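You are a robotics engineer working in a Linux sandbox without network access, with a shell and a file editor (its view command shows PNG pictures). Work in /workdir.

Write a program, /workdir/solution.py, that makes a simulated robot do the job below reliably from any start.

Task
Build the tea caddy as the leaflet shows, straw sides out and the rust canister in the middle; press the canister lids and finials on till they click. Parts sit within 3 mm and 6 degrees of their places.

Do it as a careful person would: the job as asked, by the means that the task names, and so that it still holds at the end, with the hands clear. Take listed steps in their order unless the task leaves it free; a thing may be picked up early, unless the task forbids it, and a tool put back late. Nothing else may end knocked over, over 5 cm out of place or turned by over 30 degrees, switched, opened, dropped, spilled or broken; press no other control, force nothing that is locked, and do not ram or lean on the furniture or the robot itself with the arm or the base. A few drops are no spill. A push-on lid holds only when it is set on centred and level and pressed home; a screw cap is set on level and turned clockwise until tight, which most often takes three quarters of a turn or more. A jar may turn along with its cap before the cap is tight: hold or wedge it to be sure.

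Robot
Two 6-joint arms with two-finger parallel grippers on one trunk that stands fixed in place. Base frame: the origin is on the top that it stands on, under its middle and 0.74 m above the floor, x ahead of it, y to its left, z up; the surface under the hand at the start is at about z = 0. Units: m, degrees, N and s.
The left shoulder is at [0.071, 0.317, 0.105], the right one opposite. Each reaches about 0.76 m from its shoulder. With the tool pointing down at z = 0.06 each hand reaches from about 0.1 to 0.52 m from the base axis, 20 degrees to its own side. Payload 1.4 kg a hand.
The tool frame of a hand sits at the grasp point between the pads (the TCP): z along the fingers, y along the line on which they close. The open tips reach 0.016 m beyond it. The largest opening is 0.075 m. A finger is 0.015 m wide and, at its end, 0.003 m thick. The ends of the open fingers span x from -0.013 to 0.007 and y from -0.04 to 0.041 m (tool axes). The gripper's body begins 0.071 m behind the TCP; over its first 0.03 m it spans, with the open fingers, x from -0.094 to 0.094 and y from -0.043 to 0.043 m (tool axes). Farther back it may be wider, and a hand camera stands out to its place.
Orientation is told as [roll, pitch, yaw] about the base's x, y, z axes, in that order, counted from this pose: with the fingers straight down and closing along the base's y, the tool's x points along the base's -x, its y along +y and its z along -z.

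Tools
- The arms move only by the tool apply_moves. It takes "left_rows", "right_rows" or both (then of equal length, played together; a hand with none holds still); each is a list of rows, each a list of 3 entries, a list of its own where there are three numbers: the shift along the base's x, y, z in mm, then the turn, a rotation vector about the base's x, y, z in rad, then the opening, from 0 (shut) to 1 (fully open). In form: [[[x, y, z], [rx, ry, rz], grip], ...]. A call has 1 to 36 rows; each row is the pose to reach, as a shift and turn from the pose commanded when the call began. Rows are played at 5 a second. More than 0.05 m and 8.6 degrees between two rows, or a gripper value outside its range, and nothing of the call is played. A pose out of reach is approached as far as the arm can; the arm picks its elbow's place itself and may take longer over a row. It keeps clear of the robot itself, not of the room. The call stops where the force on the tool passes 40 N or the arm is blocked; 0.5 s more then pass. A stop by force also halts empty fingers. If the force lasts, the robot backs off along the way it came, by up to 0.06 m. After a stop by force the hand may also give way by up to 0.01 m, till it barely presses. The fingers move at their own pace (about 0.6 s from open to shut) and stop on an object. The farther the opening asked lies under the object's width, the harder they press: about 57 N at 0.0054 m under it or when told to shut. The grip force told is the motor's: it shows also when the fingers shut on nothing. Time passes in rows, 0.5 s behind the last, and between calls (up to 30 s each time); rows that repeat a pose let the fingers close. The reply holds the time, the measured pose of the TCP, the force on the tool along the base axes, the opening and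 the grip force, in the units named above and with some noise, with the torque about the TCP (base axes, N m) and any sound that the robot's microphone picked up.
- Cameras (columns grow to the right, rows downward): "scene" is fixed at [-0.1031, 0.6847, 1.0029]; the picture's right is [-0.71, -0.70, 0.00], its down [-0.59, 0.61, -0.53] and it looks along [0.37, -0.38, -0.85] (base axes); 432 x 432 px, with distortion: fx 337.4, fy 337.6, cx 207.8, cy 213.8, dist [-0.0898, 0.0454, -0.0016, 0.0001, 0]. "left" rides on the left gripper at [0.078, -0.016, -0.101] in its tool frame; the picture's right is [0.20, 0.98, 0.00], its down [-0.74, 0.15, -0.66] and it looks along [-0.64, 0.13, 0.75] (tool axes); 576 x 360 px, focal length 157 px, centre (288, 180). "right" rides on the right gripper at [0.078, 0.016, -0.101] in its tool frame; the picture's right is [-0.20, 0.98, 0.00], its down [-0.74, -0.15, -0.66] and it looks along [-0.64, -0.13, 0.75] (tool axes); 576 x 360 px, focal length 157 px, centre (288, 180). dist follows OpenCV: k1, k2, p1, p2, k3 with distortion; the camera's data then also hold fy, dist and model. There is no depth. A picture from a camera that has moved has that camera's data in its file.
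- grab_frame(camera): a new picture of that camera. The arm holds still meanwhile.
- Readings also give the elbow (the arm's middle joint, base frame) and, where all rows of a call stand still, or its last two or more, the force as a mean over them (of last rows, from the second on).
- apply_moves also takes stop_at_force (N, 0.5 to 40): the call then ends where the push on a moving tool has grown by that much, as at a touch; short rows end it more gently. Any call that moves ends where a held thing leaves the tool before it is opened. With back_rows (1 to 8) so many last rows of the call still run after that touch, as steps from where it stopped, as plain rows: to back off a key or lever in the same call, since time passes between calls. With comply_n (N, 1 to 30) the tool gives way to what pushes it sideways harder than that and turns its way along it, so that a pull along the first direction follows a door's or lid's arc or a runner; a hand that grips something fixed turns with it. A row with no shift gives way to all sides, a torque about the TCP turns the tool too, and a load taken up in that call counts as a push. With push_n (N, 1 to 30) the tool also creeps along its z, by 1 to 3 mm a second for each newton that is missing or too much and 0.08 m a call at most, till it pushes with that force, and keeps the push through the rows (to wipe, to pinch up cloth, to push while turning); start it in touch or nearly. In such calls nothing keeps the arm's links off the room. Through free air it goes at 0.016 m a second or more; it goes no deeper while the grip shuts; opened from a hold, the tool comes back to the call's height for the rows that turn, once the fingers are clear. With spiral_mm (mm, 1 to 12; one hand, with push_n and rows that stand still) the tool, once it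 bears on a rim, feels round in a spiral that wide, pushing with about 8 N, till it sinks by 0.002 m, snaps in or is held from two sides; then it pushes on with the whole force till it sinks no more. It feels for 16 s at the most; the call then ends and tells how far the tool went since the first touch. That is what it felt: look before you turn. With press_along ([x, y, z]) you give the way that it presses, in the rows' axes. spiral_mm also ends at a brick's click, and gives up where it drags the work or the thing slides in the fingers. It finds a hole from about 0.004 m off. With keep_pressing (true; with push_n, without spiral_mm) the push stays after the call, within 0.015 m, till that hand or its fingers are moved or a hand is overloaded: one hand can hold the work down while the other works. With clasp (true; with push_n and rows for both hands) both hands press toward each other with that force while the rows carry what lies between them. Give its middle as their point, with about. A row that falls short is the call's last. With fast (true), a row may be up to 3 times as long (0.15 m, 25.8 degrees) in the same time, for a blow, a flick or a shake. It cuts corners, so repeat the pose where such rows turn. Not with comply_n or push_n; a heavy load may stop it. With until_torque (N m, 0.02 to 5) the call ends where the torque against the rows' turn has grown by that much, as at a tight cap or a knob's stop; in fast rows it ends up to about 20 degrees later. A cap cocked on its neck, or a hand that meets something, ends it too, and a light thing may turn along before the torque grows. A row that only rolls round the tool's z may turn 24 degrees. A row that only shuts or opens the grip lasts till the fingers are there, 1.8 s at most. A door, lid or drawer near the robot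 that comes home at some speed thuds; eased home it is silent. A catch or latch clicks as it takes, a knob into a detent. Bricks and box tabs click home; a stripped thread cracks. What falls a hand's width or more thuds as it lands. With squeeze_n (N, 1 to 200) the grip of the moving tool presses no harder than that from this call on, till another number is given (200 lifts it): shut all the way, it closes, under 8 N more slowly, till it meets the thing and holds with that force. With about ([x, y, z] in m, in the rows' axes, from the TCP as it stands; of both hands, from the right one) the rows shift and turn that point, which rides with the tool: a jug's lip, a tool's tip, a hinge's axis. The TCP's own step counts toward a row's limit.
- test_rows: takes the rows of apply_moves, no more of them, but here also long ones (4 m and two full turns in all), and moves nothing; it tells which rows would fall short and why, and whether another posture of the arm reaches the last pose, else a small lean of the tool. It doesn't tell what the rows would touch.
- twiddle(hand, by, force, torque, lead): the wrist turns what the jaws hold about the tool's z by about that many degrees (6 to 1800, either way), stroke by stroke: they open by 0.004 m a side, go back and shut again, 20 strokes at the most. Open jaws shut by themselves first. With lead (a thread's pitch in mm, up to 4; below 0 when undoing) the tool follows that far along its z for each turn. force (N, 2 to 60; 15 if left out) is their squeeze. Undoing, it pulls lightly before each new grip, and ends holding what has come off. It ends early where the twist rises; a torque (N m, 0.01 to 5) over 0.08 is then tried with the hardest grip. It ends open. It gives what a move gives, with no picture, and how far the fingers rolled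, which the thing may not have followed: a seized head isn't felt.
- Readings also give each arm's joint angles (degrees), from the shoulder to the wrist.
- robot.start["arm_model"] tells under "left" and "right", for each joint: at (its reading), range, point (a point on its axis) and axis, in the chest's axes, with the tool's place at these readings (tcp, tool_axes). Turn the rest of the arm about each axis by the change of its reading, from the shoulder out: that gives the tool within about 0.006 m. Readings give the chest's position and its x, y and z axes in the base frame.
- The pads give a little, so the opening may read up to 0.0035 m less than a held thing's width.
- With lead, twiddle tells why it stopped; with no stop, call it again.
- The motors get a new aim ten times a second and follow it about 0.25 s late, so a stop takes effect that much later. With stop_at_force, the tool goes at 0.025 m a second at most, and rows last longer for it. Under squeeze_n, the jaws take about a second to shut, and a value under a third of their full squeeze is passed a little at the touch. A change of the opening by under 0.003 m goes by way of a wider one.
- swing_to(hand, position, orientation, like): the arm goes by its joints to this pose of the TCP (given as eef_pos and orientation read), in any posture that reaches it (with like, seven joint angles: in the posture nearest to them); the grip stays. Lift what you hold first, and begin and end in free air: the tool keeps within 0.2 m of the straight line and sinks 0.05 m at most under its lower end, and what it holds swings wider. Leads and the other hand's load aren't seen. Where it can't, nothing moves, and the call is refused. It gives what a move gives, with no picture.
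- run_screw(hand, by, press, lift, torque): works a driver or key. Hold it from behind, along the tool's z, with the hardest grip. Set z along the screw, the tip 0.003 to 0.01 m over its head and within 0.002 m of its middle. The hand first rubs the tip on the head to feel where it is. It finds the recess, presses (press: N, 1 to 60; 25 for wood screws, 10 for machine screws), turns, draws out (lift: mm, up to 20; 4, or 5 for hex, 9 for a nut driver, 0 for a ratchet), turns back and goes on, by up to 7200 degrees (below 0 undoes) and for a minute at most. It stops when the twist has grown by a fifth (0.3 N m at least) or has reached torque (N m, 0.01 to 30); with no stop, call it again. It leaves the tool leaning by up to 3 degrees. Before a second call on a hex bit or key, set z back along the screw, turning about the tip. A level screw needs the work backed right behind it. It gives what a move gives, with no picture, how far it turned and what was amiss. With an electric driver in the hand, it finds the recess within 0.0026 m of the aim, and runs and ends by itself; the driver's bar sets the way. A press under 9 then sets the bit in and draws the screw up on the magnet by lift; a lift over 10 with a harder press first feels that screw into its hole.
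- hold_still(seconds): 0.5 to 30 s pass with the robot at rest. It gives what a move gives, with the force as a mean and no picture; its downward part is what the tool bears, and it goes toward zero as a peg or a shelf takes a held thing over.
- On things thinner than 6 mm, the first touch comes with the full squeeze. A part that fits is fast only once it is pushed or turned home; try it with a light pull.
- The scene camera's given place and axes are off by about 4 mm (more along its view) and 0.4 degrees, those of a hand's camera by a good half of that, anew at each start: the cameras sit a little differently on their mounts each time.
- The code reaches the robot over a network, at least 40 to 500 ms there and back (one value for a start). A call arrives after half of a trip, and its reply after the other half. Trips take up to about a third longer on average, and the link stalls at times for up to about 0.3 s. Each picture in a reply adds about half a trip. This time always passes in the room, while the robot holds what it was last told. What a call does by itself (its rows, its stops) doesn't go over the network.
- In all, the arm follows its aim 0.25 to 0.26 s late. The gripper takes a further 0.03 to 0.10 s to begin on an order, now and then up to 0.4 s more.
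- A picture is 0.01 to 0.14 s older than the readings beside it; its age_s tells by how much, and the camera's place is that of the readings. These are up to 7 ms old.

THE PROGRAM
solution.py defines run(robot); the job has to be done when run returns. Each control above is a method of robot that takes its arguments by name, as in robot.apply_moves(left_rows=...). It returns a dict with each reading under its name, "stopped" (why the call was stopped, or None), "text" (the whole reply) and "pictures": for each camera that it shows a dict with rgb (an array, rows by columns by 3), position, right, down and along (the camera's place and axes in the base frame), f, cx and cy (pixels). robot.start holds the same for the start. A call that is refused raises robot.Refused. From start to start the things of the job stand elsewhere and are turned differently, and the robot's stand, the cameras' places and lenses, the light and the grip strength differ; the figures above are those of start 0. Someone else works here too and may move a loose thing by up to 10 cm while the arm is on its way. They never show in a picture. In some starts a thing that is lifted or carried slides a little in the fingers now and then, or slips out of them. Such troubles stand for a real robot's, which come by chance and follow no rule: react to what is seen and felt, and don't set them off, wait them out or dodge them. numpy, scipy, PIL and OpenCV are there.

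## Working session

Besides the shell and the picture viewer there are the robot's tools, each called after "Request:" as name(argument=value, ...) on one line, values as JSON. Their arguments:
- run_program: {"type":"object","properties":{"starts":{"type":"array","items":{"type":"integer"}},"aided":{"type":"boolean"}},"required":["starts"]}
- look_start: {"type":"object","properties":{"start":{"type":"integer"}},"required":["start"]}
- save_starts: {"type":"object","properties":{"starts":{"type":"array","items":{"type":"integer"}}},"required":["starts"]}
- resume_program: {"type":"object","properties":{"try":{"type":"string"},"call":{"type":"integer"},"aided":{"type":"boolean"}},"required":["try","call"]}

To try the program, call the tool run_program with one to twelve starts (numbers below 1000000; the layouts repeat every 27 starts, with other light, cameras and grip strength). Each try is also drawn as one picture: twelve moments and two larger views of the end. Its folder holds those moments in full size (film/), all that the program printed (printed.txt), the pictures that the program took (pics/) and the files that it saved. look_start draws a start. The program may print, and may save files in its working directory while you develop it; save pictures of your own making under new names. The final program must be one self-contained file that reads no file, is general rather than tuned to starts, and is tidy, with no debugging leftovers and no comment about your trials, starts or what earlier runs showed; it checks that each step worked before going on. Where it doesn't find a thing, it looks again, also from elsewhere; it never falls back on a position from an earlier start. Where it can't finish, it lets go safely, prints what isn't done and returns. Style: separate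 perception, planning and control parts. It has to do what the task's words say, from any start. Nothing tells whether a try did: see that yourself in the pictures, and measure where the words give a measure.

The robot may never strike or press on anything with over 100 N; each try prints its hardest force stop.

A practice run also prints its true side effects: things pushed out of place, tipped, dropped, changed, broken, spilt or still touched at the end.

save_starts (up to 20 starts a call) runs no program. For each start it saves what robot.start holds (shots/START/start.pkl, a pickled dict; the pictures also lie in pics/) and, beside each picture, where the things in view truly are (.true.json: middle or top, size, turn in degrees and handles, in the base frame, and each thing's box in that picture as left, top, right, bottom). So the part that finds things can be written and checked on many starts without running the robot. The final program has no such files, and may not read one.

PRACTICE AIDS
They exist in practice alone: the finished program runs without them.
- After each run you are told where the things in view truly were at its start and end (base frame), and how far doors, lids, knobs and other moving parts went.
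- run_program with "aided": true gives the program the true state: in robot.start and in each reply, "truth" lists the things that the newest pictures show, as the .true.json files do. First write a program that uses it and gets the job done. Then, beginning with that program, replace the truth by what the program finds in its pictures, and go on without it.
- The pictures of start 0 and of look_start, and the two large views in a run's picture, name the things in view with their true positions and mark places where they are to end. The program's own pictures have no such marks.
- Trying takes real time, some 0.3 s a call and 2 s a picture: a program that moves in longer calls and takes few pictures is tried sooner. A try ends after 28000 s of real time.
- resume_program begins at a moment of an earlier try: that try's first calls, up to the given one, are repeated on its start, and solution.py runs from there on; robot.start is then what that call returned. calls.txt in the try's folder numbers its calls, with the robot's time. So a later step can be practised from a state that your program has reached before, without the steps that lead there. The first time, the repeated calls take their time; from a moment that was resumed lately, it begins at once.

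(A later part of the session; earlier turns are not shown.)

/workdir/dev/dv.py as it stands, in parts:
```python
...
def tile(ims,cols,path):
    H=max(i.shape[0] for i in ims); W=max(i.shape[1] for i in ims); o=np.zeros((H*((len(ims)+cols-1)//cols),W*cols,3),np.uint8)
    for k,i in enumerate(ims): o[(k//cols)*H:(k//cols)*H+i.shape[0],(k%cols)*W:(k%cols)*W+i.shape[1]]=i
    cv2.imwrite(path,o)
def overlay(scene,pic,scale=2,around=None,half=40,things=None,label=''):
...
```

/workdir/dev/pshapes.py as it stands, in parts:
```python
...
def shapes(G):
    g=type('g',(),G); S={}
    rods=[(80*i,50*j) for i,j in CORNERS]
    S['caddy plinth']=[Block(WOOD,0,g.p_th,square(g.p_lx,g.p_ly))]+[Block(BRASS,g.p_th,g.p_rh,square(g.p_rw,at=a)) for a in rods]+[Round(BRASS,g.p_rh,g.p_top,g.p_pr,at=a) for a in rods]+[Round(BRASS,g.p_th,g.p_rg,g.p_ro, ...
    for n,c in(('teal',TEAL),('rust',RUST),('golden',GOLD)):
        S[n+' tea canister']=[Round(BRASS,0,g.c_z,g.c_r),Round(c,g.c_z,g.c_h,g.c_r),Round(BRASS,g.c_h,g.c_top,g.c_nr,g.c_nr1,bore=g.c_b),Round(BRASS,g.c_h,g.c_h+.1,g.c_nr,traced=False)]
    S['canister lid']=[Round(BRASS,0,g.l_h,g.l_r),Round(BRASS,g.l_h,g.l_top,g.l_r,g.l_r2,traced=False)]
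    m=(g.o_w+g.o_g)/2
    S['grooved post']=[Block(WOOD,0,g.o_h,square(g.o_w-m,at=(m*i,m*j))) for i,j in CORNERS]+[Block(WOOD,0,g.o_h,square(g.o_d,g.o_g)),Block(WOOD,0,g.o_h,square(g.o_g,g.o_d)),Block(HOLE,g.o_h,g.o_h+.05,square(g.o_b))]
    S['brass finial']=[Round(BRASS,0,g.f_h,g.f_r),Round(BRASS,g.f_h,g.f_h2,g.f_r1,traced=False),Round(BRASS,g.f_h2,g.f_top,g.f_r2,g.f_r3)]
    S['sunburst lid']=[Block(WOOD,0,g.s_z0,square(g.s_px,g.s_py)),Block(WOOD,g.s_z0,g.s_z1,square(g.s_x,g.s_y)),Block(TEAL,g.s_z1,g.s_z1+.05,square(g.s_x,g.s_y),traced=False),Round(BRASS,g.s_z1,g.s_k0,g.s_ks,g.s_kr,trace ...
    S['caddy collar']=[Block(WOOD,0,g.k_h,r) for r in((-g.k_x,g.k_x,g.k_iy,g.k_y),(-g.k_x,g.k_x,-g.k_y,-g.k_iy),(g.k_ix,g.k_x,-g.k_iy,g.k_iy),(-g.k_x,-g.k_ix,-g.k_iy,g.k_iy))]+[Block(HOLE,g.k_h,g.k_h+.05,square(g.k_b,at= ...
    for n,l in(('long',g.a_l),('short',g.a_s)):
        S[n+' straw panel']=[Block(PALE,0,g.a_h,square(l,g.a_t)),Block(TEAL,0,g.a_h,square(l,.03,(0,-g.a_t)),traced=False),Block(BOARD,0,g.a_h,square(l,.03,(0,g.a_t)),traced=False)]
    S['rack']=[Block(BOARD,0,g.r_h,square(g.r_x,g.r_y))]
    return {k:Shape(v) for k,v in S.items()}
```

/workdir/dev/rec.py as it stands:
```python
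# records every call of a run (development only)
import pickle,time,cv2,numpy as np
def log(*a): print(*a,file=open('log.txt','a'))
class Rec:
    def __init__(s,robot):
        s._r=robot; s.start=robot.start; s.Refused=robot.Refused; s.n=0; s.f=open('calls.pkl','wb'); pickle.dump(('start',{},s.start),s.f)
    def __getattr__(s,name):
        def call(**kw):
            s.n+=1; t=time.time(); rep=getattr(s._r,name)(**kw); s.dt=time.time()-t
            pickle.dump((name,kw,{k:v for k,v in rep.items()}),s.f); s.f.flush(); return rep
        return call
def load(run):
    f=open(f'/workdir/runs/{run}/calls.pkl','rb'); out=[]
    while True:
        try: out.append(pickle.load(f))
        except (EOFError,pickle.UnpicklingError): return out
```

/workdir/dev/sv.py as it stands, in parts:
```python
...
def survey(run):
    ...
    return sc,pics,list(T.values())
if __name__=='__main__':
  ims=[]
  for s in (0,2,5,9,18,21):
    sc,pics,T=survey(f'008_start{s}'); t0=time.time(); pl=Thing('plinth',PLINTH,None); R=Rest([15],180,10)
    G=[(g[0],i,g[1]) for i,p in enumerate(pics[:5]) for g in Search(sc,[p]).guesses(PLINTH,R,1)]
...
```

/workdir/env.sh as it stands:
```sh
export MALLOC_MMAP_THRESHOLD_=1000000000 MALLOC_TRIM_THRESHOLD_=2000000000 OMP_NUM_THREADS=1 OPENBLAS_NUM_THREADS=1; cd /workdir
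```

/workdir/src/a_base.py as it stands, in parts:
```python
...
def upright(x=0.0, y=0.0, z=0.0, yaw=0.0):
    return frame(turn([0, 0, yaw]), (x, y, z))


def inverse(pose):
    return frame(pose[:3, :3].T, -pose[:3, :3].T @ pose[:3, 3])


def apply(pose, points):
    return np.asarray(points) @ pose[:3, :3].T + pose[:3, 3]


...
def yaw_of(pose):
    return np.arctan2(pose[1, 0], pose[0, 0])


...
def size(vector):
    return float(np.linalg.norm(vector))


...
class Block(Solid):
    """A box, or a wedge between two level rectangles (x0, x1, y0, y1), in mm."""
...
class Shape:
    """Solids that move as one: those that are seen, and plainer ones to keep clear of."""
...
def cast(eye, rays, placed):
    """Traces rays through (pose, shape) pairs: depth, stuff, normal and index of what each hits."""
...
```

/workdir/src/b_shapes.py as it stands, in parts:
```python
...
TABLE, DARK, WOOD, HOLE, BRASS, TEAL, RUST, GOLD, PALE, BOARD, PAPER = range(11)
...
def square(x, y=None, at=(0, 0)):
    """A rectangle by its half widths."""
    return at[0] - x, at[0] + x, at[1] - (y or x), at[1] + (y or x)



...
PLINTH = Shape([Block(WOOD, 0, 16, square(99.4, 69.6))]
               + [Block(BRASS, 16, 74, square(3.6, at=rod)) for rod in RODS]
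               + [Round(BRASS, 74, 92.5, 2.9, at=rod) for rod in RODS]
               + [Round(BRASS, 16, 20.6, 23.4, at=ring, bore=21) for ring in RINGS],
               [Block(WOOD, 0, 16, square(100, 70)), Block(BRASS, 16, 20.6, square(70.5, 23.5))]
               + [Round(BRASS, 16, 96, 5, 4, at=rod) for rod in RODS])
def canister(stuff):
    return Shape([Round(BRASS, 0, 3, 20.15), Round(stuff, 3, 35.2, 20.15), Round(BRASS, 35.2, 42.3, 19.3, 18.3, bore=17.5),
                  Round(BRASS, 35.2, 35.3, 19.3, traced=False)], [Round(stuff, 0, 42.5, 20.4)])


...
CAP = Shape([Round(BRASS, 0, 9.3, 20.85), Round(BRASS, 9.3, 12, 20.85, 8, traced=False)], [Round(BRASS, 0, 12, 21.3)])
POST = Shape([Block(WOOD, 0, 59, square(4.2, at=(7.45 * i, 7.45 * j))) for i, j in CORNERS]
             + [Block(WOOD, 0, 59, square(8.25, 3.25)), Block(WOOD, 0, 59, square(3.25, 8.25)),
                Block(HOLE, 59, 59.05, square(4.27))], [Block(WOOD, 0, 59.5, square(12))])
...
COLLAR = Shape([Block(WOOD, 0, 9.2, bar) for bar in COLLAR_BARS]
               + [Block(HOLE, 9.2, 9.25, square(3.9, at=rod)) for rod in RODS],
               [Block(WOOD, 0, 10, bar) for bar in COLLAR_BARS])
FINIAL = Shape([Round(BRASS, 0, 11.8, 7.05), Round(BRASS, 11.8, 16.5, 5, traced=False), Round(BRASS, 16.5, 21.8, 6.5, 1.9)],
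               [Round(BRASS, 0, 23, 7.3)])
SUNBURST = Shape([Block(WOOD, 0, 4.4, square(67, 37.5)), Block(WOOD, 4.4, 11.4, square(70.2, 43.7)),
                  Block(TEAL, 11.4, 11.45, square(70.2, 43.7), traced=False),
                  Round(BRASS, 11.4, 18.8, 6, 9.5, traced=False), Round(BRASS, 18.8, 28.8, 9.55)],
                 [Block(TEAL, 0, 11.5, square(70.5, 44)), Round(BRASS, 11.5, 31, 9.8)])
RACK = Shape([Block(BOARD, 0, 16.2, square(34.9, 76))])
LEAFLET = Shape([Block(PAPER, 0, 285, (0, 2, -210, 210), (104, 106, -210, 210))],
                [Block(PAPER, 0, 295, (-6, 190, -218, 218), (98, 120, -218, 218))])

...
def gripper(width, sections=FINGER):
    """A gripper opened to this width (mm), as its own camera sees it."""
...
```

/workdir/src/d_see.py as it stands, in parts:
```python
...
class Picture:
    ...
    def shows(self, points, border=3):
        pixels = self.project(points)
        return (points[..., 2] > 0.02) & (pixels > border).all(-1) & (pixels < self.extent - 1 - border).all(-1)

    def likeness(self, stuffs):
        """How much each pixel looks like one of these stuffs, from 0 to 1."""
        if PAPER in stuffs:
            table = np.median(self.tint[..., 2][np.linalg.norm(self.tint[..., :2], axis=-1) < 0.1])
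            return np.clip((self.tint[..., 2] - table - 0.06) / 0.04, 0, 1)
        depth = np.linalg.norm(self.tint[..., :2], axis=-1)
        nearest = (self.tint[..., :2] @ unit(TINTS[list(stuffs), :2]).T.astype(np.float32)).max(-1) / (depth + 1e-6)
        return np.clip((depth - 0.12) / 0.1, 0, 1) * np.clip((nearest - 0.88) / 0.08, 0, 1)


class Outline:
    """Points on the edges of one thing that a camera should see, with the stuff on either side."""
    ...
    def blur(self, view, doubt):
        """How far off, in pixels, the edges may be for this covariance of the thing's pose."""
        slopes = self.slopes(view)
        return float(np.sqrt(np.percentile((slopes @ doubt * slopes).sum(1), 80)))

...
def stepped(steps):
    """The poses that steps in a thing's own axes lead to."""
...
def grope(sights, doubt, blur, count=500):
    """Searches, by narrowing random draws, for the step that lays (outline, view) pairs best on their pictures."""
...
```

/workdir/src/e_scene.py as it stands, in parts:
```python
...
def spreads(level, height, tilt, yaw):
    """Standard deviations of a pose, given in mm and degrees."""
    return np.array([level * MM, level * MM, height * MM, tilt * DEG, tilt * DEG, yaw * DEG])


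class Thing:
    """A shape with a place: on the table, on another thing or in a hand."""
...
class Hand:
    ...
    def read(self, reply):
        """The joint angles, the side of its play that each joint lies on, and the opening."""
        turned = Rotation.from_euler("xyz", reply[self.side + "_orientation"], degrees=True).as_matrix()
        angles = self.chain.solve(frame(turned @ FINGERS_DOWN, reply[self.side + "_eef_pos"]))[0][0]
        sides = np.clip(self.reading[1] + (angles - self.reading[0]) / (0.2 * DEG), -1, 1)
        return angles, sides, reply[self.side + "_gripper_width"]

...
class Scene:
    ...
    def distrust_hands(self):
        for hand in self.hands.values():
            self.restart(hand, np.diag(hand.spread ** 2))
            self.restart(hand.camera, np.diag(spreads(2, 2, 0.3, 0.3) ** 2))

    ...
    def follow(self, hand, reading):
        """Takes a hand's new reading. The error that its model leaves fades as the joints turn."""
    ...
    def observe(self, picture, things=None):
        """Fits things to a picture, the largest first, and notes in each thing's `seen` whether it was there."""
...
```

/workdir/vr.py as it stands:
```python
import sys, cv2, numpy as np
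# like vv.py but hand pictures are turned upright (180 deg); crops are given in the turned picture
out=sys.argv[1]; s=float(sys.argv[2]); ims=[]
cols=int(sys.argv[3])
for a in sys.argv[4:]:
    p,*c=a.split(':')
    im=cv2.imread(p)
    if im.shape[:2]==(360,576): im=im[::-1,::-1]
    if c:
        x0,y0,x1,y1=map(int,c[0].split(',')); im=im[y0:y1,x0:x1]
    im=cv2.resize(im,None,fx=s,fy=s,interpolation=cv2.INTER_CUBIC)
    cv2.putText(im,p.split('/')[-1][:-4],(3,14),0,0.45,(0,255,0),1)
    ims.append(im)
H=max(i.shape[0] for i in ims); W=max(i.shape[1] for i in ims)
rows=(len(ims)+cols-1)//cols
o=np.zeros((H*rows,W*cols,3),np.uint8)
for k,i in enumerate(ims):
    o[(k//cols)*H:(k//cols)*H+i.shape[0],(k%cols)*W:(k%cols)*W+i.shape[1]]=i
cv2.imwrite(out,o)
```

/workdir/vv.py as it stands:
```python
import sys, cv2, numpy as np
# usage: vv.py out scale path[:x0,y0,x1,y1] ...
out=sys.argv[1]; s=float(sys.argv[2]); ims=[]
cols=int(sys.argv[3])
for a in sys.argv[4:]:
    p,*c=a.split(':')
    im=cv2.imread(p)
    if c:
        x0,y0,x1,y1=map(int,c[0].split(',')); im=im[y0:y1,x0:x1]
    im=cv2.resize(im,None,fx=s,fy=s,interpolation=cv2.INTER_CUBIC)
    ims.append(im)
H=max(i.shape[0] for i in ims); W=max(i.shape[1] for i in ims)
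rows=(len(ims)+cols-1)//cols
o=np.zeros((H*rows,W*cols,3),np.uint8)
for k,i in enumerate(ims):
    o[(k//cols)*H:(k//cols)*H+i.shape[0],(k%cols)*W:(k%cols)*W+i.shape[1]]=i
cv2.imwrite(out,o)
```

View /workdir/v/a.png

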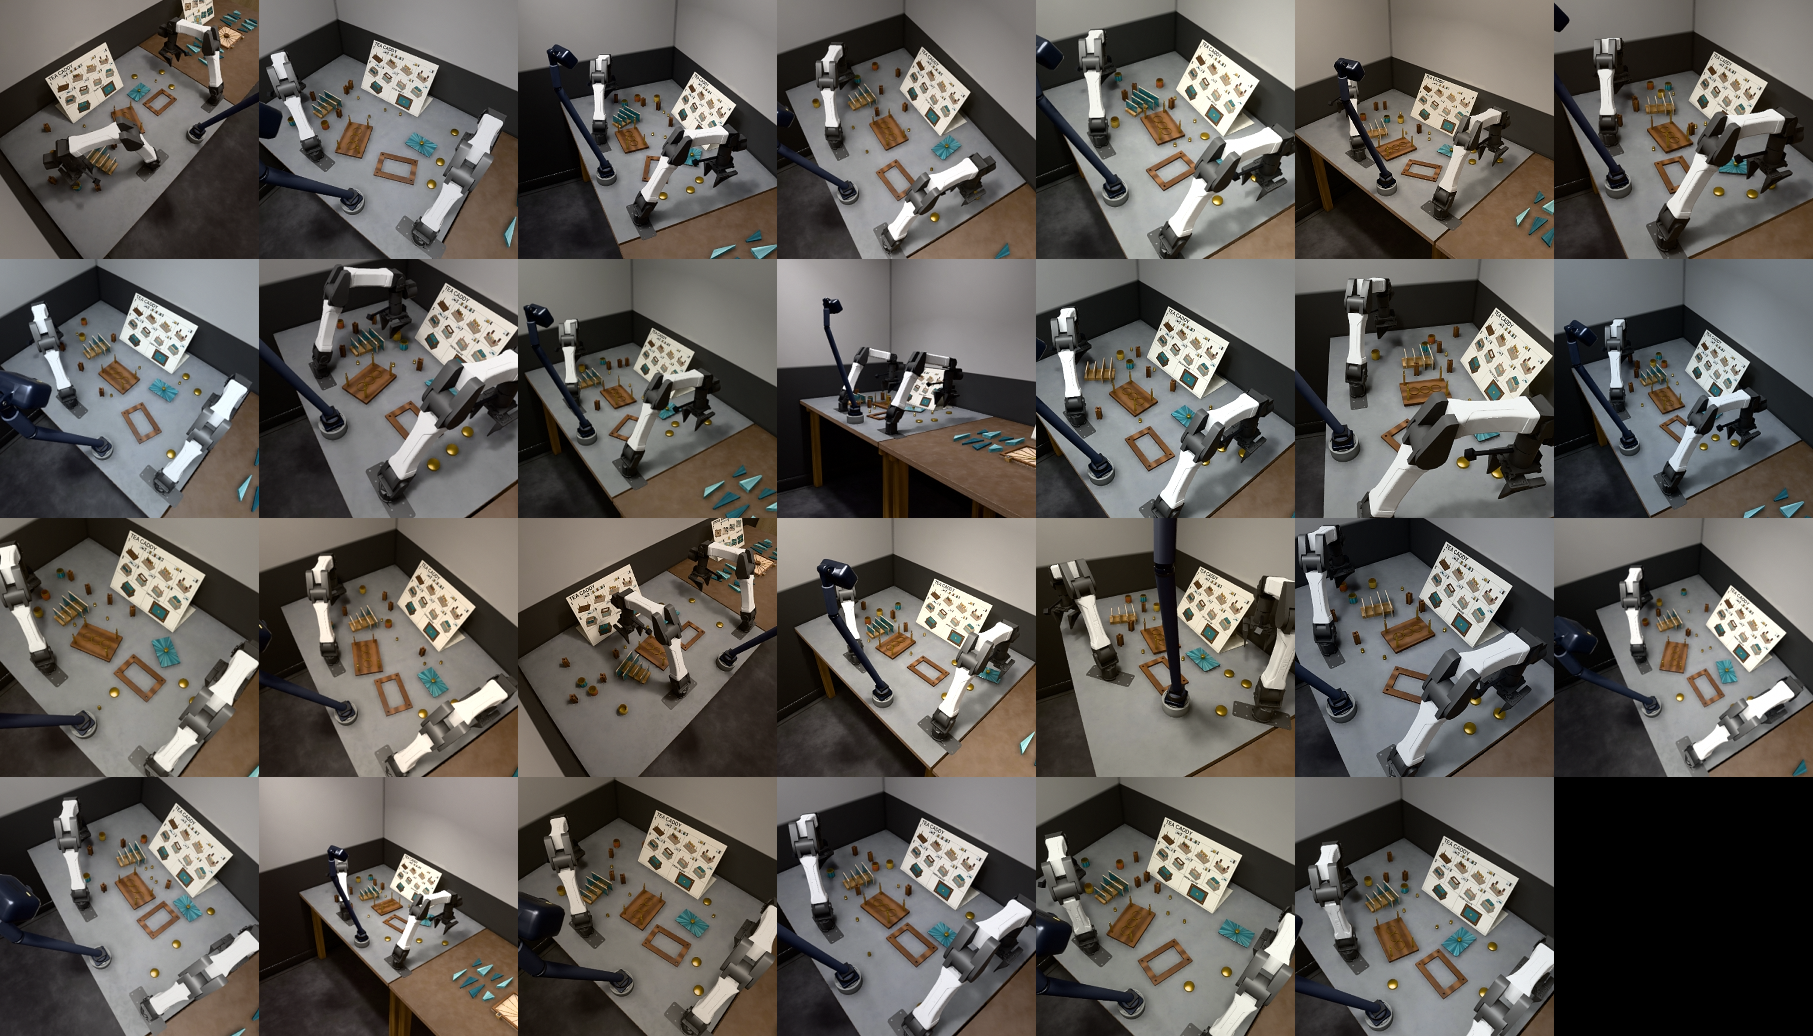

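```bash
cd /workdir; . ./env.sh; python - <<'E'
import re
def sub(f,a,b):
    s=open(f).read(); assert s.count(a)==1,(f,a,s.count(a)); open(f,'w').write(s.replace(a,b))
sub('src/b_shapes.py','''LEAFLET = Shape([Block(PAPER, 0, 285, (0, 2, -210, 210), (104, 106, -210, 210))],
                [Block(PAPER, 0, 295, (-6, 190, -218, 218), (98, 120, -218, 218))])''','''LEAFLET = Shape([Block(PAPER, 0, 270, (0, 2, -210, 210), (125.5, 127.5, -210, 210))],
                [Block(PAPER, 0, 280, (-6, 190, -218, 218), (120, 140, -218, 218))])''')
sub('src/d_see.py','''            table = np.median(self.tint[..., 2][np.linalg.norm(self.tint[..., :2], axis=-1) < 0.1])
            return np.clip((self.tint[..., 2] - table - 0.06) / 0.04, 0, 1)
        depth = np.linalg.norm(self.tint[..., :2], axis=-1)
''','''            light = self.image.mean(-1)
            table = np.median(light[(depth < 0.1) & (light > 70)])
            return np.clip((light - table) / (min(1.6 * table, 245) - table) * 3 - 1.5, 0, 1)
''')
sub('src/d_see.py','''from 0 to 1."""
        if PAPER''','''from 0 to 1."""
        depth = np.linalg.norm(self.tint[..., :2], axis=-1)
        if PAPER''')
E
cat > src/f_find.py <<'E'


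# =============================================================================
# Perception: finding things whose place is not known
# =============================================================================

def in_own_axes(pose, spread):
    """The covariance, in a pose's own axes, of these deviations along the base's axes."""
    axes = np.kron(np.eye(2), pose[:3, :3])
    return axes.T @ np.diag(spread ** 2) @ axes


class Rest:
    """A way of lying on the table, with the heights (mm) and turns (degrees) at which to look for it."""

    def __init__(self, levels, yaws=(0,), pose=np.eye(4)):
        self.levels, self.yaws, self.pose = np.array(levels) * MM, np.array(yaws) * DEG, pose


class Search:
    """Looks for shapes in pictures, leaving out the pixels that known things account for."""

    def __init__(self, pictures, known=(), low=(-0.05, -0.45), high=(0.85, 0.9)):
        self.low, self.span, self.placed, self.views = np.array(low), np.subtract(high, low), [], []
        for picture in pictures:
            grid = np.stack(np.meshgrid(*(np.arange(0.5, n, 2) for n in picture.extent)), -1)
            rays = picture.rays(grid).reshape(-1, 3) @ picture.camera[:3, :3].T
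            self.views.append((picture, rays, (picture.image.sum(-1) > 43).astype(np.float32)))
            self.mask(self.views[-1], picture.own)
        self.account_for([(thing.pose, thing.shape) for thing in known])

    @staticmethod
    def mask(view, placed):
        picture, rays, free = view
        hidden = (cast(picture.camera[:3, 3], rays, placed)[3] >= 0).reshape(picture.extent[::-1] // 2).astype(np.uint8)
        hidden = cv2.resize(hidden, tuple(picture.extent), interpolation=cv2.INTER_NEAREST)
        free[cv2.dilate(hidden, np.ones((3, 3))) > 0] = 0

    def account_for(self, placed):
        self.placed += placed
        for view in self.views:
            self.mask(view, placed)

    def plan(self, images, height, cell):
        """What the pictures agree on in a level plane, seen from above."""
        total, weight, cells = 0, 0, np.ceil(self.span / cell).astype(int)
        x, y = np.meshgrid(*(low + cell * np.arange(n, dtype=np.float32) for low, n in zip(self.low, cells)))
        plane = np.array([[cell, 0, self.low[0]], [0, cell, self.low[1]], [0, 0, height], [0, 0, 1]])
        for (picture, _, free), image in zip(self.views, images):
            lens = np.array([[picture.focal, 0, picture.middle[0]], [0, picture.focal, picture.middle[1]], [0, 0, 1]])
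            warped = cv2.warpPerspective(np.dstack([image * free, free]), lens @ inverse(picture.camera)[:3] @ plane,
                                         tuple(cells), flags=cv2.INTER_LINEAR | cv2.WARP_INVERSE_MAP)
            offsets = [np.float32(c - eye) for c, eye in zip((x, y, height), picture.camera[:3, 3])]
            ahead = sum(offset * float(axis) for offset, axis in zip(offsets, picture.camera[:3, 2]))
            near = (ahead > 0.02) * 0.09 / np.maximum(sum(offset ** 2 for offset in offsets), 0.04)
            total, weight = total + near * warped[..., 0], weight + near * warped[..., 1]
        return (total / (weight + 0.1)).astype(np.float32)

    def guesses(self, shape, rest, count, floor=0.0):
        """The poses where the shape's cross-sections best match what is seen, with their scores."""
        cell = max(0.0025, shape.radius / 40)
        images = [picture.likeness({solid.stuff for solid in shape.solids}) for picture, _, _ in self.views]
        plans = [self.plan(images, floor + level, cell) for level in rest.levels]
        reach = int((shape.radius + size(apply(rest.pose, shape.centre)[:2])) / cell + 5)
        grid = np.stack(np.meshgrid(*[np.arange(-reach, reach + 1) * cell] * 2), -1)
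        scores = np.zeros((len(rest.yaws), *plans[0].shape), np.float32)
        for score, yaw in zip(scores, rest.yaws):
            for level, plan in zip(rest.levels, plans):
                local = apply(inverse(upright(yaw=yaw) @ rest.pose), np.dstack([grid, np.full(grid.shape[:2], level)]))
                distance = np.min([solid.distance(local) for solid in shape.solids], 0) / cell
                inside, around = distance < 0.45, (distance > 1.6) & (distance < 4.4)
                kernel = (inside / inside.sum() - around / around.sum()) / len(plans)
                score += cv2.filter2D(plan, -1, kernel.astype(np.float32), borderType=cv2.BORDER_CONSTANT)
        best, yaws, found = scores.max(0), scores.argmax(0), []
        while len(found) < count and best.max() > 0.1:
            row, column = np.unravel_index(best.argmax(), best.shape)
            place = self.low + cell * np.array([column, row])
            found.append((float(best.max()), upright(*place, floor, rest.yaws[yaws[row, column]]) @ rest.pose))
            cv2.circle(best, (int(column), int(row)), int(np.clip(0.6 * shape.radius, 0.012, 0.04) / cell), 0, -1)
        return found

    def test(self, shape, pose, spread):
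        """Settles a guess on the nearest pictures. Gives how well its edges show there, and the better pose."""
        sights = []
        for picture, _, _ in sorted(self.views, key=lambda view: size(view[0].camera[:3, 3] - pose[:3, 3])):
            view = inverse(picture.camera) @ pose
            spot = apply(view, shape.centre)
            if len(sights) < 5 and picture.shows(spot, -0.5 * shape.radius / size(spot) * picture.focal):
                outline = Outline(picture, picture.camera, [(pose, shape)] + self.placed + picture.own, 0)
                sights += [(outline, view)] if outline.bold.sum() >= 8 else []
        if len(sights) < min(2, len(self.views)):
            return 0.0, pose
        doubt = in_own_axes(pose, spread)
        step, score = grope(sights, doubt, max(outline.blur(view, doubt) for outline, view in sights), 300)
        return score, pose @ stepped(step)

    def best(self, shape, rests, count, floor=0.0):
        """Up to so many places of the shape, the surest first."""
        tested = []
        for rest in rests:
            twist = min(np.diff(rest.yaws)[0] / DEG, 0.4 / shape.radius) if len(rest.yaws) > 1 else 0.1
            spread = spreads(shape.radius / MM / 25 + 2.5, 0.5, 0.3, twist)
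            tested += [self.test(shape, pose, spread) for _, pose in self.guesses(shape, rest, count + 3, floor)]
        found = []
        for score, pose in sorted(tested, key=lambda pair: -pair[0]):
            if score > 0.42 and all(size(apply(pose, shape.centre) - apply(other, shape.centre)) > 0.014 for _, other in found):
                found.append((score, pose))
        self.tested = tested
        return found[:count]
E
cat > dev/fd.py <<'E'
from sv import *
def calib(sc,pics,pl):
    R=Rest([15],range(0,180,10))
    G=[(g[0],i,g[1]) for i,p in enumerate(pics[:5]) for g in Search([p]).guesses(PLINTH,R,1)]
    g=max(G,key=lambda g:g[0]); sc.put(pl,g[2],spreads(12,.05,.03,5))
    for p in [pics[g[1]]]+pics: sc.observe(p,[p.hand.gripper]); sc.observe(p)
    refit(sc,pics)
def refit(sc,pics):
    sc.distrust_hands()
    for t in sc.things:
        if not t.parent: sc.put(t,t.pose,spreads(3,.05,.03,1))
    for p in pics: sc.observe(p,[p.hand.gripper]); sc.observe(p)
    for p in pics: sc.follow(p.hand,p.reading); p.camera,p.own=p.hand.camera.pose,[(p.hand.pose,p.hand.gripper.shape)]
def racked():
    S=[Block(BOARD,0,16.2,square(34.9,76))]
    for h,y in ((41,-60),(41,-20),(71,20),(71,60)):
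        S+=[Block(PALE,5,63.5,square(h-.6,2.27,(0,y))),Block(TEAL,5,63.5,square(h-.6,.03,(0,y-2.27)),traced=False),Block(BOARD,5,63.5,square(h-.6,.03,(0,y+2.27)),traced=False)]
    return Shape(S)
KINDS=[('leaflet',LEAFLET,[Rest([8,60,120],range(-75,46,4))],1,'x'),('collar',COLLAR,[Rest([9],range(0,180,6))],1,'collar'),('sun',SUNBURST,[Rest([11],range(0,180,8))],1,'sunb'),
 ('rack',racked(),[Rest([14,45,60],range(0,360,6))],1,'long'),('teal',canister(TEAL),[Rest([10,25])],1,'teal'),('rust',canister(RUST),[Rest([10,25])],1,'rust'),('gold',canister(GOLD),[Rest([10,25])],1,'golden'),
 ('post',POST,[Rest([10,30,50],range(0,90,15))],4,'post'),('cap',CAP,[Rest([7])],3,'canister lid'),('finial',FINIAL,[Rest([8,16])],4,'finial')]
if __name__=='__main__':
  ims=[]
  for s in sys.argv[1:]:
    sc,pics,T=survey(f'008_start{s}'); t0=time.time(); pl=Thing('plinth',PLINTH,None); calib(sc,pics,pl); print('==',s,round(time.time()-t0,1))
    for name,shape,rests,n,key in KINDS:
        t0=time.time()
        if name in('leaflet','collar','teal'): S=Search(pics,sc.things)
        f=S.best(shape,rests,n); o=[]
        tt=[t for t in T if key in t['name']]
        for a,p in sorted(S.tested,key=lambda a:-a[0])[:n+2]:
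            d=min([(size(np.array(t['centre'][:2])-p[:2,3])*1000) for t in tt],default=-1); o.append(f'{a:.2f}({p[0,3]:.3f},{p[1,3]:.3f},{yaw_of(p)/DEG:.0f}|{d:.0f})')
        S.account_for([(p,shape) for a,p in f])
        for a,p in f: sc.put(Thing(name,shape,None),p,spreads(3,.05,.03,1))
        if name in('leaflet','rack','finial'): refit(sc,pics)
        print(name,round(time.time()-t0,1),' '.join(o))
    for i in (1,3,6): p=pics[i]; sc.follow(p.hand,p.reading); ims.append(overlay(sc,p,1))
  tile(ims,3,f'/workdir/v/a{sys.argv[1]}.png')
E
cd dev; python fd.py 0 2 5 > /tmp/o1 2>&1 & python fd.py 9 18 21 > /tmp/o2 2>&1; wait; cat /tmp/o1 /tmp/o2
```

```text
== 0 5.9
leaflet 3.7 0.79(0.556,0.225,-1|-1) 0.78(0.554,0.225,-1|-1) 0.07(0.665,0.078,-75|-1)
collar 2.6 0.91(0.291,-0.050,88|11) 0.84(0.292,-0.050,88|10) 0.43(0.320,-0.081,-2|35)
sun 2.0 0.43(0.439,-0.013,91|11) 0.21(0.818,0.600,90|716) 0.21(0.818,0.666,90|773)
rack 10.2 0.52(0.252,0.480,-79|25) 0.06(0.407,-0.413,91|906) 0.06(0.366,-0.412,91|901)
teal 1.6 0.86(0.244,0.655,-0|4) 0.08(0.430,-0.259,-0|932) 0.04(0.469,0.556,-0|242)
rust 1.0 0.18(0.165,0.595,-0|310) 0.18(0.279,0.371,-0|269) 0.10(0.313,-0.201,0|776)
gold 0.9 0.96(0.460,0.633,0|7) 0.71(0.467,0.556,-0|80) 0.42(0.448,-0.269,-0|905)
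post 2.2 0.88(0.162,0.588,62|5) 0.83(0.271,0.374,4|7) 0.67(0.620,0.564,22|8) 0.63(0.348,0.723,53|4) 0.05(0.831,0.864,-1|360) 0.01(0.835,-0.438,-0|984)
cap 0.5 0.96(0.557,-0.100,-0|13) 0.96(0.557,-0.101,0|13) 0.93(0.450,-0.269,0|14) 0.93(0.315,-0.204,-0|13) 0.93(0.449,-0.269,-0|15)
finial 3.6 0.90(0.419,0.399,0|57) 0.89(0.363,0.424,-0|6) 0.83(0.491,0.401,0|8) 0.82(0.424,-0.169,-0|576) 0.28(0.330,0.443,0|43) 0.21(0.328,0.492,0|78)
== 2 5.7
leaflet 3.4 0.79(0.583,0.180,-2|-1) 0.15(0.775,0.137,0|-1) 0.13(0.697,0.120,-45|-1)
collar 2.6 0.77(0.261,-0.046,58|13) 0.69(0.261,-0.047,59|13) 0.34(0.284,-0.009,58|36)
sun 2.0 0.67(0.471,-0.042,48|18) 0.16(0.159,-0.418,177|503) 0.15(0.200,-0.420,178|480)
rack 10.4 0.51(0.275,0.419,-69|21) 0.09(0.124,-0.416,-90|869) 0.07(0.164,-0.412,88|860)
teal 1.6 0.85(0.342,0.592,0|27) 0.20(0.450,0.621,0|132) 0.08(0.327,-0.238,0|845)
rust 1.0 0.28(0.461,0.551,-0|94) 0.24(0.314,0.670,0|114) 0.09(0.337,-0.241,-0|884)
gold 0.9 0.74(0.448,0.620,0|103) 0.51(0.413,-0.208,0|801) 0.43(0.340,-0.245,-0|852)
post 2.5 0.85(0.457,0.545,15|29) 0.84(0.513,0.263,54|26) 0.81(0.309,0.663,69|30) 0.72(0.528,0.459,57|31) 0.30(0.320,0.488,-5|136) 0.22(0.656,-0.427,-4|729)
cap 0.5 0.95(0.415,-0.208,0|73) 0.92(0.341,-0.245,-0|16) 0.90(0.206,-0.224,-0|10) 0.62(0.568,0.561,-0|822) 0.62(0.569,0.561,0|822)
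finial 3.7 0.90(0.372,0.224,0|-1) 0.89(0.425,0.169,0|-1) 0.78(0.542,0.407,-0|-1) 0.78(0.542,0.407,0|-1) 0.73(0.550,0.363,-0|-1) 0.73(0.550,0.363,0|-1)
== 5 6.0
leaflet 3.6 0.67(0.578,0.214,-1|-1) 0.09(0.716,0.155,-43|-1) 0.07(0.708,0.164,-40|-1)
collar 2.4 0.88(0.216,-0.026,116|7) 0.79(0.217,-0.026,116|6) 0.35(0.199,0.011,115|44)
sun 1.7 0.54(0.442,-0.039,99|8) 0.17(0.369,0.871,179|911) 0.17(0.419,0.870,179|908)
rack 10.0 0.59(0.266,0.422,-119|22) 0.33(0.232,0.442,-118|62) 0.04(0.351,-0.412,-92|807)
teal 1.4 0.82(0.418,0.482,-0|5) 0.21(0.326,0.619,0|164) 0.14(0.468,0.412,-0|86)
rust 0.9 0.82(0.328,0.618,-0|3) 0.49(0.476,0.413,0|254) 0.14(0.140,0.433,-0|266)
gold 0.9 0.95(0.476,0.414,0|7) 0.41(0.538,-0.115,-0|535) 0.39(0.453,-0.175,-0|593)
post 2.6 0.90(0.470,0.656,27|4) 0.89(0.468,0.240,65|7) 0.83(0.523,0.622,59|5) 0.30(0.146,0.432,31|16) 0.13(-0.016,-0.439,4|840) 0.05(0.401,-0.443,2|690)
cap 0.4 0.97(0.567,-0.275,-0|11) 0.96(0.539,-0.117,0|10) 0.96(0.539,-0.116,0|10) 0.95(0.539,-0.116,-0|10) 0.94(0.568,-0.275,-0|10)
finial 3.2 0.94(0.403,0.289,-0|5) 0.93(0.451,0.137,-0|158) 0.86(0.500,0.180,0|143) 0.72(0.543,0.489,-0|240) 0.21(0.057,-0.351,0|731) 0.14(-0.044,-0.291,-0|736)
== 9 5.7
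leaflet 3.4 0.82(0.556,0.256,0|-1) 0.77(0.557,0.258,-1|-1) 0.08(0.682,0.225,-39|-1)
collar 2.5 0.78(0.213,-0.044,30|3) 0.76(0.213,-0.044,29|2) 0.75(0.213,-0.044,30|3)
sun 1.9 0.44(0.459,-0.038,4|5) 0.16(0.176,-0.411,180|468) 0.12(0.728,-0.405,179|450)
rack 9.7 0.58(0.224,0.462,-92|25) 0.34(0.184,0.464,-92|65) 0.05(0.349,-0.408,-90|872)
teal 1.6 0.87(0.420,0.647,0|7) 0.25(0.260,0.640,-0|167) 0.06(0.349,-0.186,0|837)
rust 1.0 0.51(0.260,0.640,0|102) 0.21(0.426,0.567,-0|270) 0.11(0.355,-0.189,0|929)
gold 0.9 0.72(0.205,0.727,0|106) 0.53(0.426,-0.150,-0|807) 0.44(0.357,-0.191,0|837)
post 2.2 0.83(0.420,0.558,9|6) 0.75(0.545,0.531,-5|7) 0.73(0.152,0.191,34|4) 0.60(0.495,0.542,3|6) 0.04(0.437,-0.439,4|691) 0.01(0.238,-0.438,-1|636)
cap 0.4 0.96(0.580,-0.230,-0|6) 0.94(0.428,-0.150,-0|5) 0.94(0.427,-0.150,0|5) 0.93(0.580,-0.229,-0|6) 0.92(0.359,-0.191,-0|4)
finial 3.7 0.85(0.419,0.140,0|-1) 0.83(0.463,0.092,-0|-1) 0.79(0.392,0.503,0|-1) 0.77(0.424,0.297,0|-1) 0.16(0.063,-0.359,0|-1) 0.15(0.295,0.511,-0|-1)
== 18 5.0
leaflet 3.1 0.09(0.383,-0.244,18|-1) 0.09(0.386,-0.243,16|-1) 0.06(0.405,-0.247,24|-1)
collar 2.1 0.88(0.126,0.100,51|11) 0.69(0.128,0.101,52|10) 0.36(0.121,0.142,142|50)
sun 1.9 0.35(0.273,-0.034,51|14) 0.15(0.449,-0.075,48|171) 0.00(0.434,0.471,123|539)
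rack 9.7 0.43(0.459,0.458,-148|41) 0.25(0.440,0.490,-147|78) 0.02(0.255,-0.050,-32|511)
teal 1.2 0.24(0.047,-0.115,-0|878) 0.21(0.196,-0.194,0|825) 0.15(0.620,0.323,-0|158)
rust 0.9 0.16(0.252,0.353,-0|471) 0.14(0.388,0.372,0|339) 0.11(0.221,-0.160,-0|826)
gold 0.8 0.92(0.637,0.321,0|23) 0.54(0.187,-0.231,-0|710) 0.49(0.222,-0.159,-0|633)
post 2.5 0.84(0.381,0.368,76|18) 0.84(0.593,0.389,20|22) 0.80(0.247,0.361,78|17) 0.79(0.608,0.254,81|20) 0.42(0.661,0.533,34|168) 0.31(0.406,-0.069,111|375)
cap 0.4 0.91(0.026,-0.154,-0|188) 0.90(0.188,-0.232,-0|10) 0.90(0.224,-0.160,-0|11) 0.18(0.019,0.018,-0|281) 0.18(0.019,0.018,-0|282)
finial 2.5 0.91(0.229,0.235,0|-1) 0.90(0.245,0.047,0|-1) 0.86(0.470,0.157,-0|-1) 0.82(0.524,0.295,0|-1) 0.31(0.441,0.411,0|-1) 0.27(0.446,0.406,-0|-1)
== 21 5.8
leaflet 3.2 0.65(0.593,0.236,-0|-1) 0.19(0.751,0.228,2|-1) 0.10(0.715,0.169,-43|-1)
collar 2.3 0.90(0.355,0.023,6|7) 0.42(0.386,-0.003,94|45) 0.34(0.316,0.019,5|33)
sun 1.8 0.35(0.521,-0.006,91|6) 0.09(0.734,-0.410,179|458) 0.08(0.460,-0.413,179|409)
rack 9.2 0.06(0.429,-0.411,90|832) 0.05(0.478,-0.411,91|829) 0.04(0.350,-0.411,-90|841)
teal 1.2 0.61(0.161,0.436,-0|9) 0.14(0.378,0.648,-0|312) 0.10(0.337,-0.132,0|594)
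rust 0.9 0.20(0.270,0.600,-0|330) 0.15(0.346,-0.130,-0|682) 0.10(0.212,0.319,0|420)
gold 0.9 0.94(0.387,0.663,0|9) 0.44(0.348,-0.130,-0|796) 0.37(0.616,-0.087,0|788)
post 2.4 0.89(0.205,0.322,9|8) 0.89(0.461,0.537,8|8) 0.87(0.266,0.591,22|10) 0.83(0.513,0.155,50|6) 0.41(0.584,0.500,-0|136) 0.24(0.068,-0.327,30|652)
cap 0.5 0.90(0.617,-0.087,-0|6) 0.90(0.616,-0.087,0|6) 0.90(0.617,-0.087,-0|6) 0.86(0.182,-0.184,-0|172) 0.84(0.351,-0.130,0|5)
finial 3.2 0.92(0.470,0.248,-0|-1) 0.88(0.481,0.319,-0|-1) 0.87(0.478,0.214,-0|-1) 0.81(0.517,0.309,0|-1) 0.31(0.383,0.470,-0|-1) 0.29(0.370,0.409,0|-1)
```

```bash
cd /workdir; . ./env.sh; python vr.py v/a.png 1 3 runs/008_start21/pics/00[5-9]_left.png runs/008_start21/pics/0[1-2]*left.png runs/008_start2/pics/00[5-9]_left.png  runs/008_start2/pics/02[0-4]_left.png; python - <<'E'
import sys; sys.path.insert(0,'dev')
from sv import *
for s in (21,2):
    sc,pics,T=survey(f'008_start{s}')
    for t in T:
        if 'panel' in t['name'] or 'tea c' in t['name']: print(t['name'],t['centre'],t['yaw'],t['foot_top_z'])
E
```

```text
teal tea canister [0.152, 0.433, 0.021] 174.0 [0.0, 0.043]
rust tea canister [0.587, 0.508, 0.021] 177.0 [0.0, 0.043]
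golden tea canister [0.378, 0.665, 0.021] 141.0 [0.0, 0.043]
short straw panel [0.378, 0.437, 0.035] -99.0 [0.005, 0.064]
short straw panel [0.418, 0.43, 0.035] -99.0 [0.005, 0.064]
long straw panel [0.457, 0.424, 0.035] -99.0 [0.005, 0.064]
long straw panel [0.497, 0.418, 0.035] -99.0 [0.005, 0.064]
teal tea canister [0.319, 0.607, 0.021] 140.0 [0.0, 0.043]
rust tea canister [0.424, 0.638, 0.021] 4.0 [0.0, 0.043]
golden tea canister [0.544, 0.583, 0.021] 82.0 [0.0, 0.043]
short straw panel [0.202, 0.408, 0.035] -67.0 [0.005, 0.064]
short straw panel [0.239, 0.424, 0.035] -67.0 [0.005, 0.064]
long straw panel [0.275, 0.44, 0.035] -67.0 [0.005, 0.064]
long straw panel [0.312, 0.455, 0.035] -67.0 [0.005, 0.064]
```

View /workdir/v/a.png

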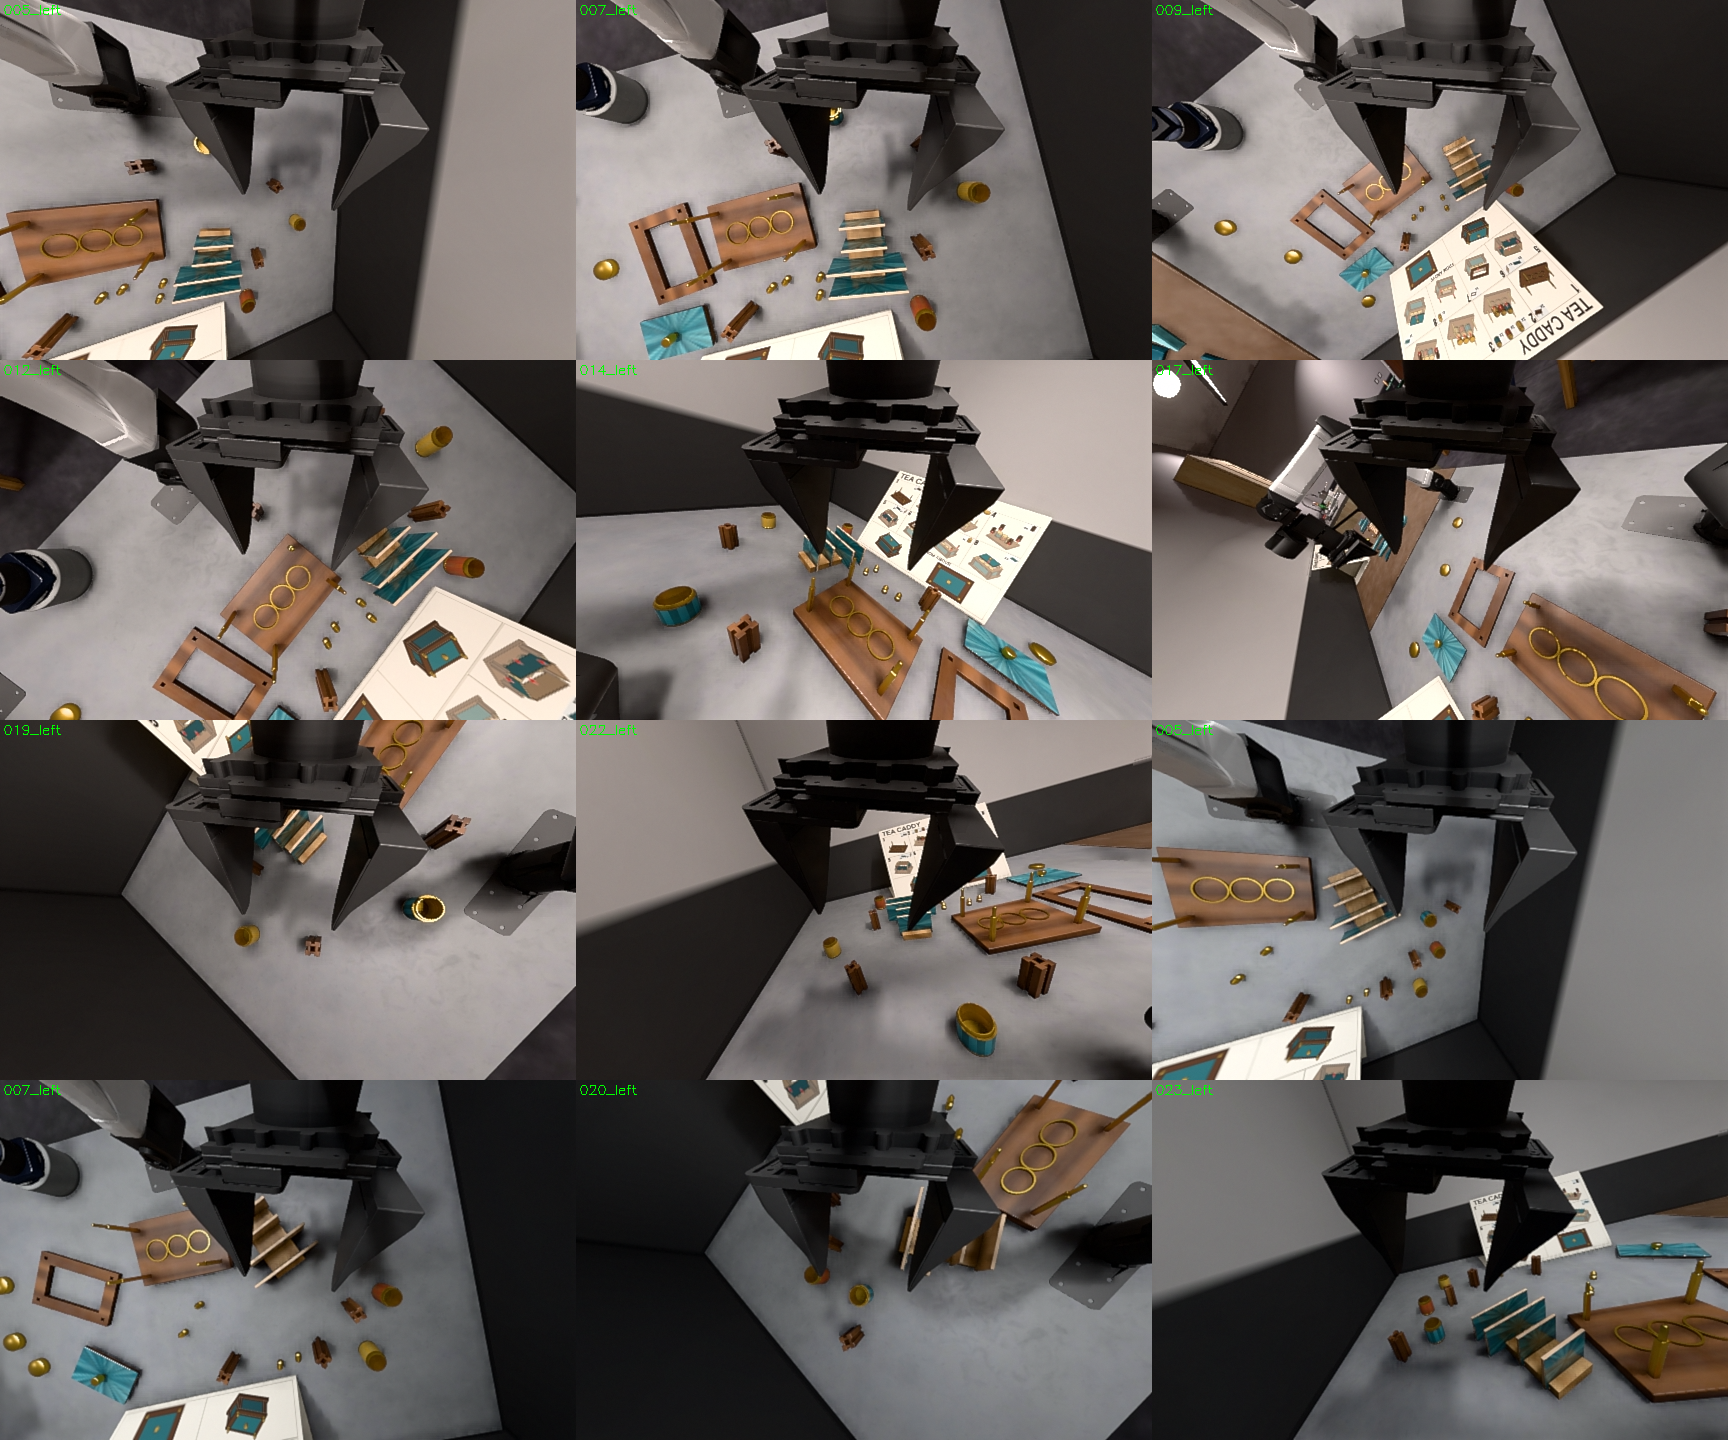

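```bash
cd /workdir; . ./env.sh; cat > dev/t7.py <<'E'
from fd import *
ims=[]
for s in (18,21):
    sc,pics,T=survey(f'008_start{s}'); pl=Thing('plinth',PLINTH,None); calib(sc,pics,pl)
    S=Search(pics,sc.things); I=[p.likeness({PAPER}) for p in pics]
    for lv in (.008,.063,.12): ims.append(cv2.cvtColor((S.plan(I,lv,.0025)*255).astype(np.uint8).T[::-1,::-1].copy(),cv2.COLOR_GRAY2BGR))
    for i in (1,2,7): ims.append(cv2.cvtColor((I[i]*255).astype(np.uint8)[::-1,::-1].copy(),cv2.COLOR_GRAY2BGR))
tile(ims,3,'/workdir/v/a.png')
E
cd dev; python t7.py
```

```text
(no output)
```

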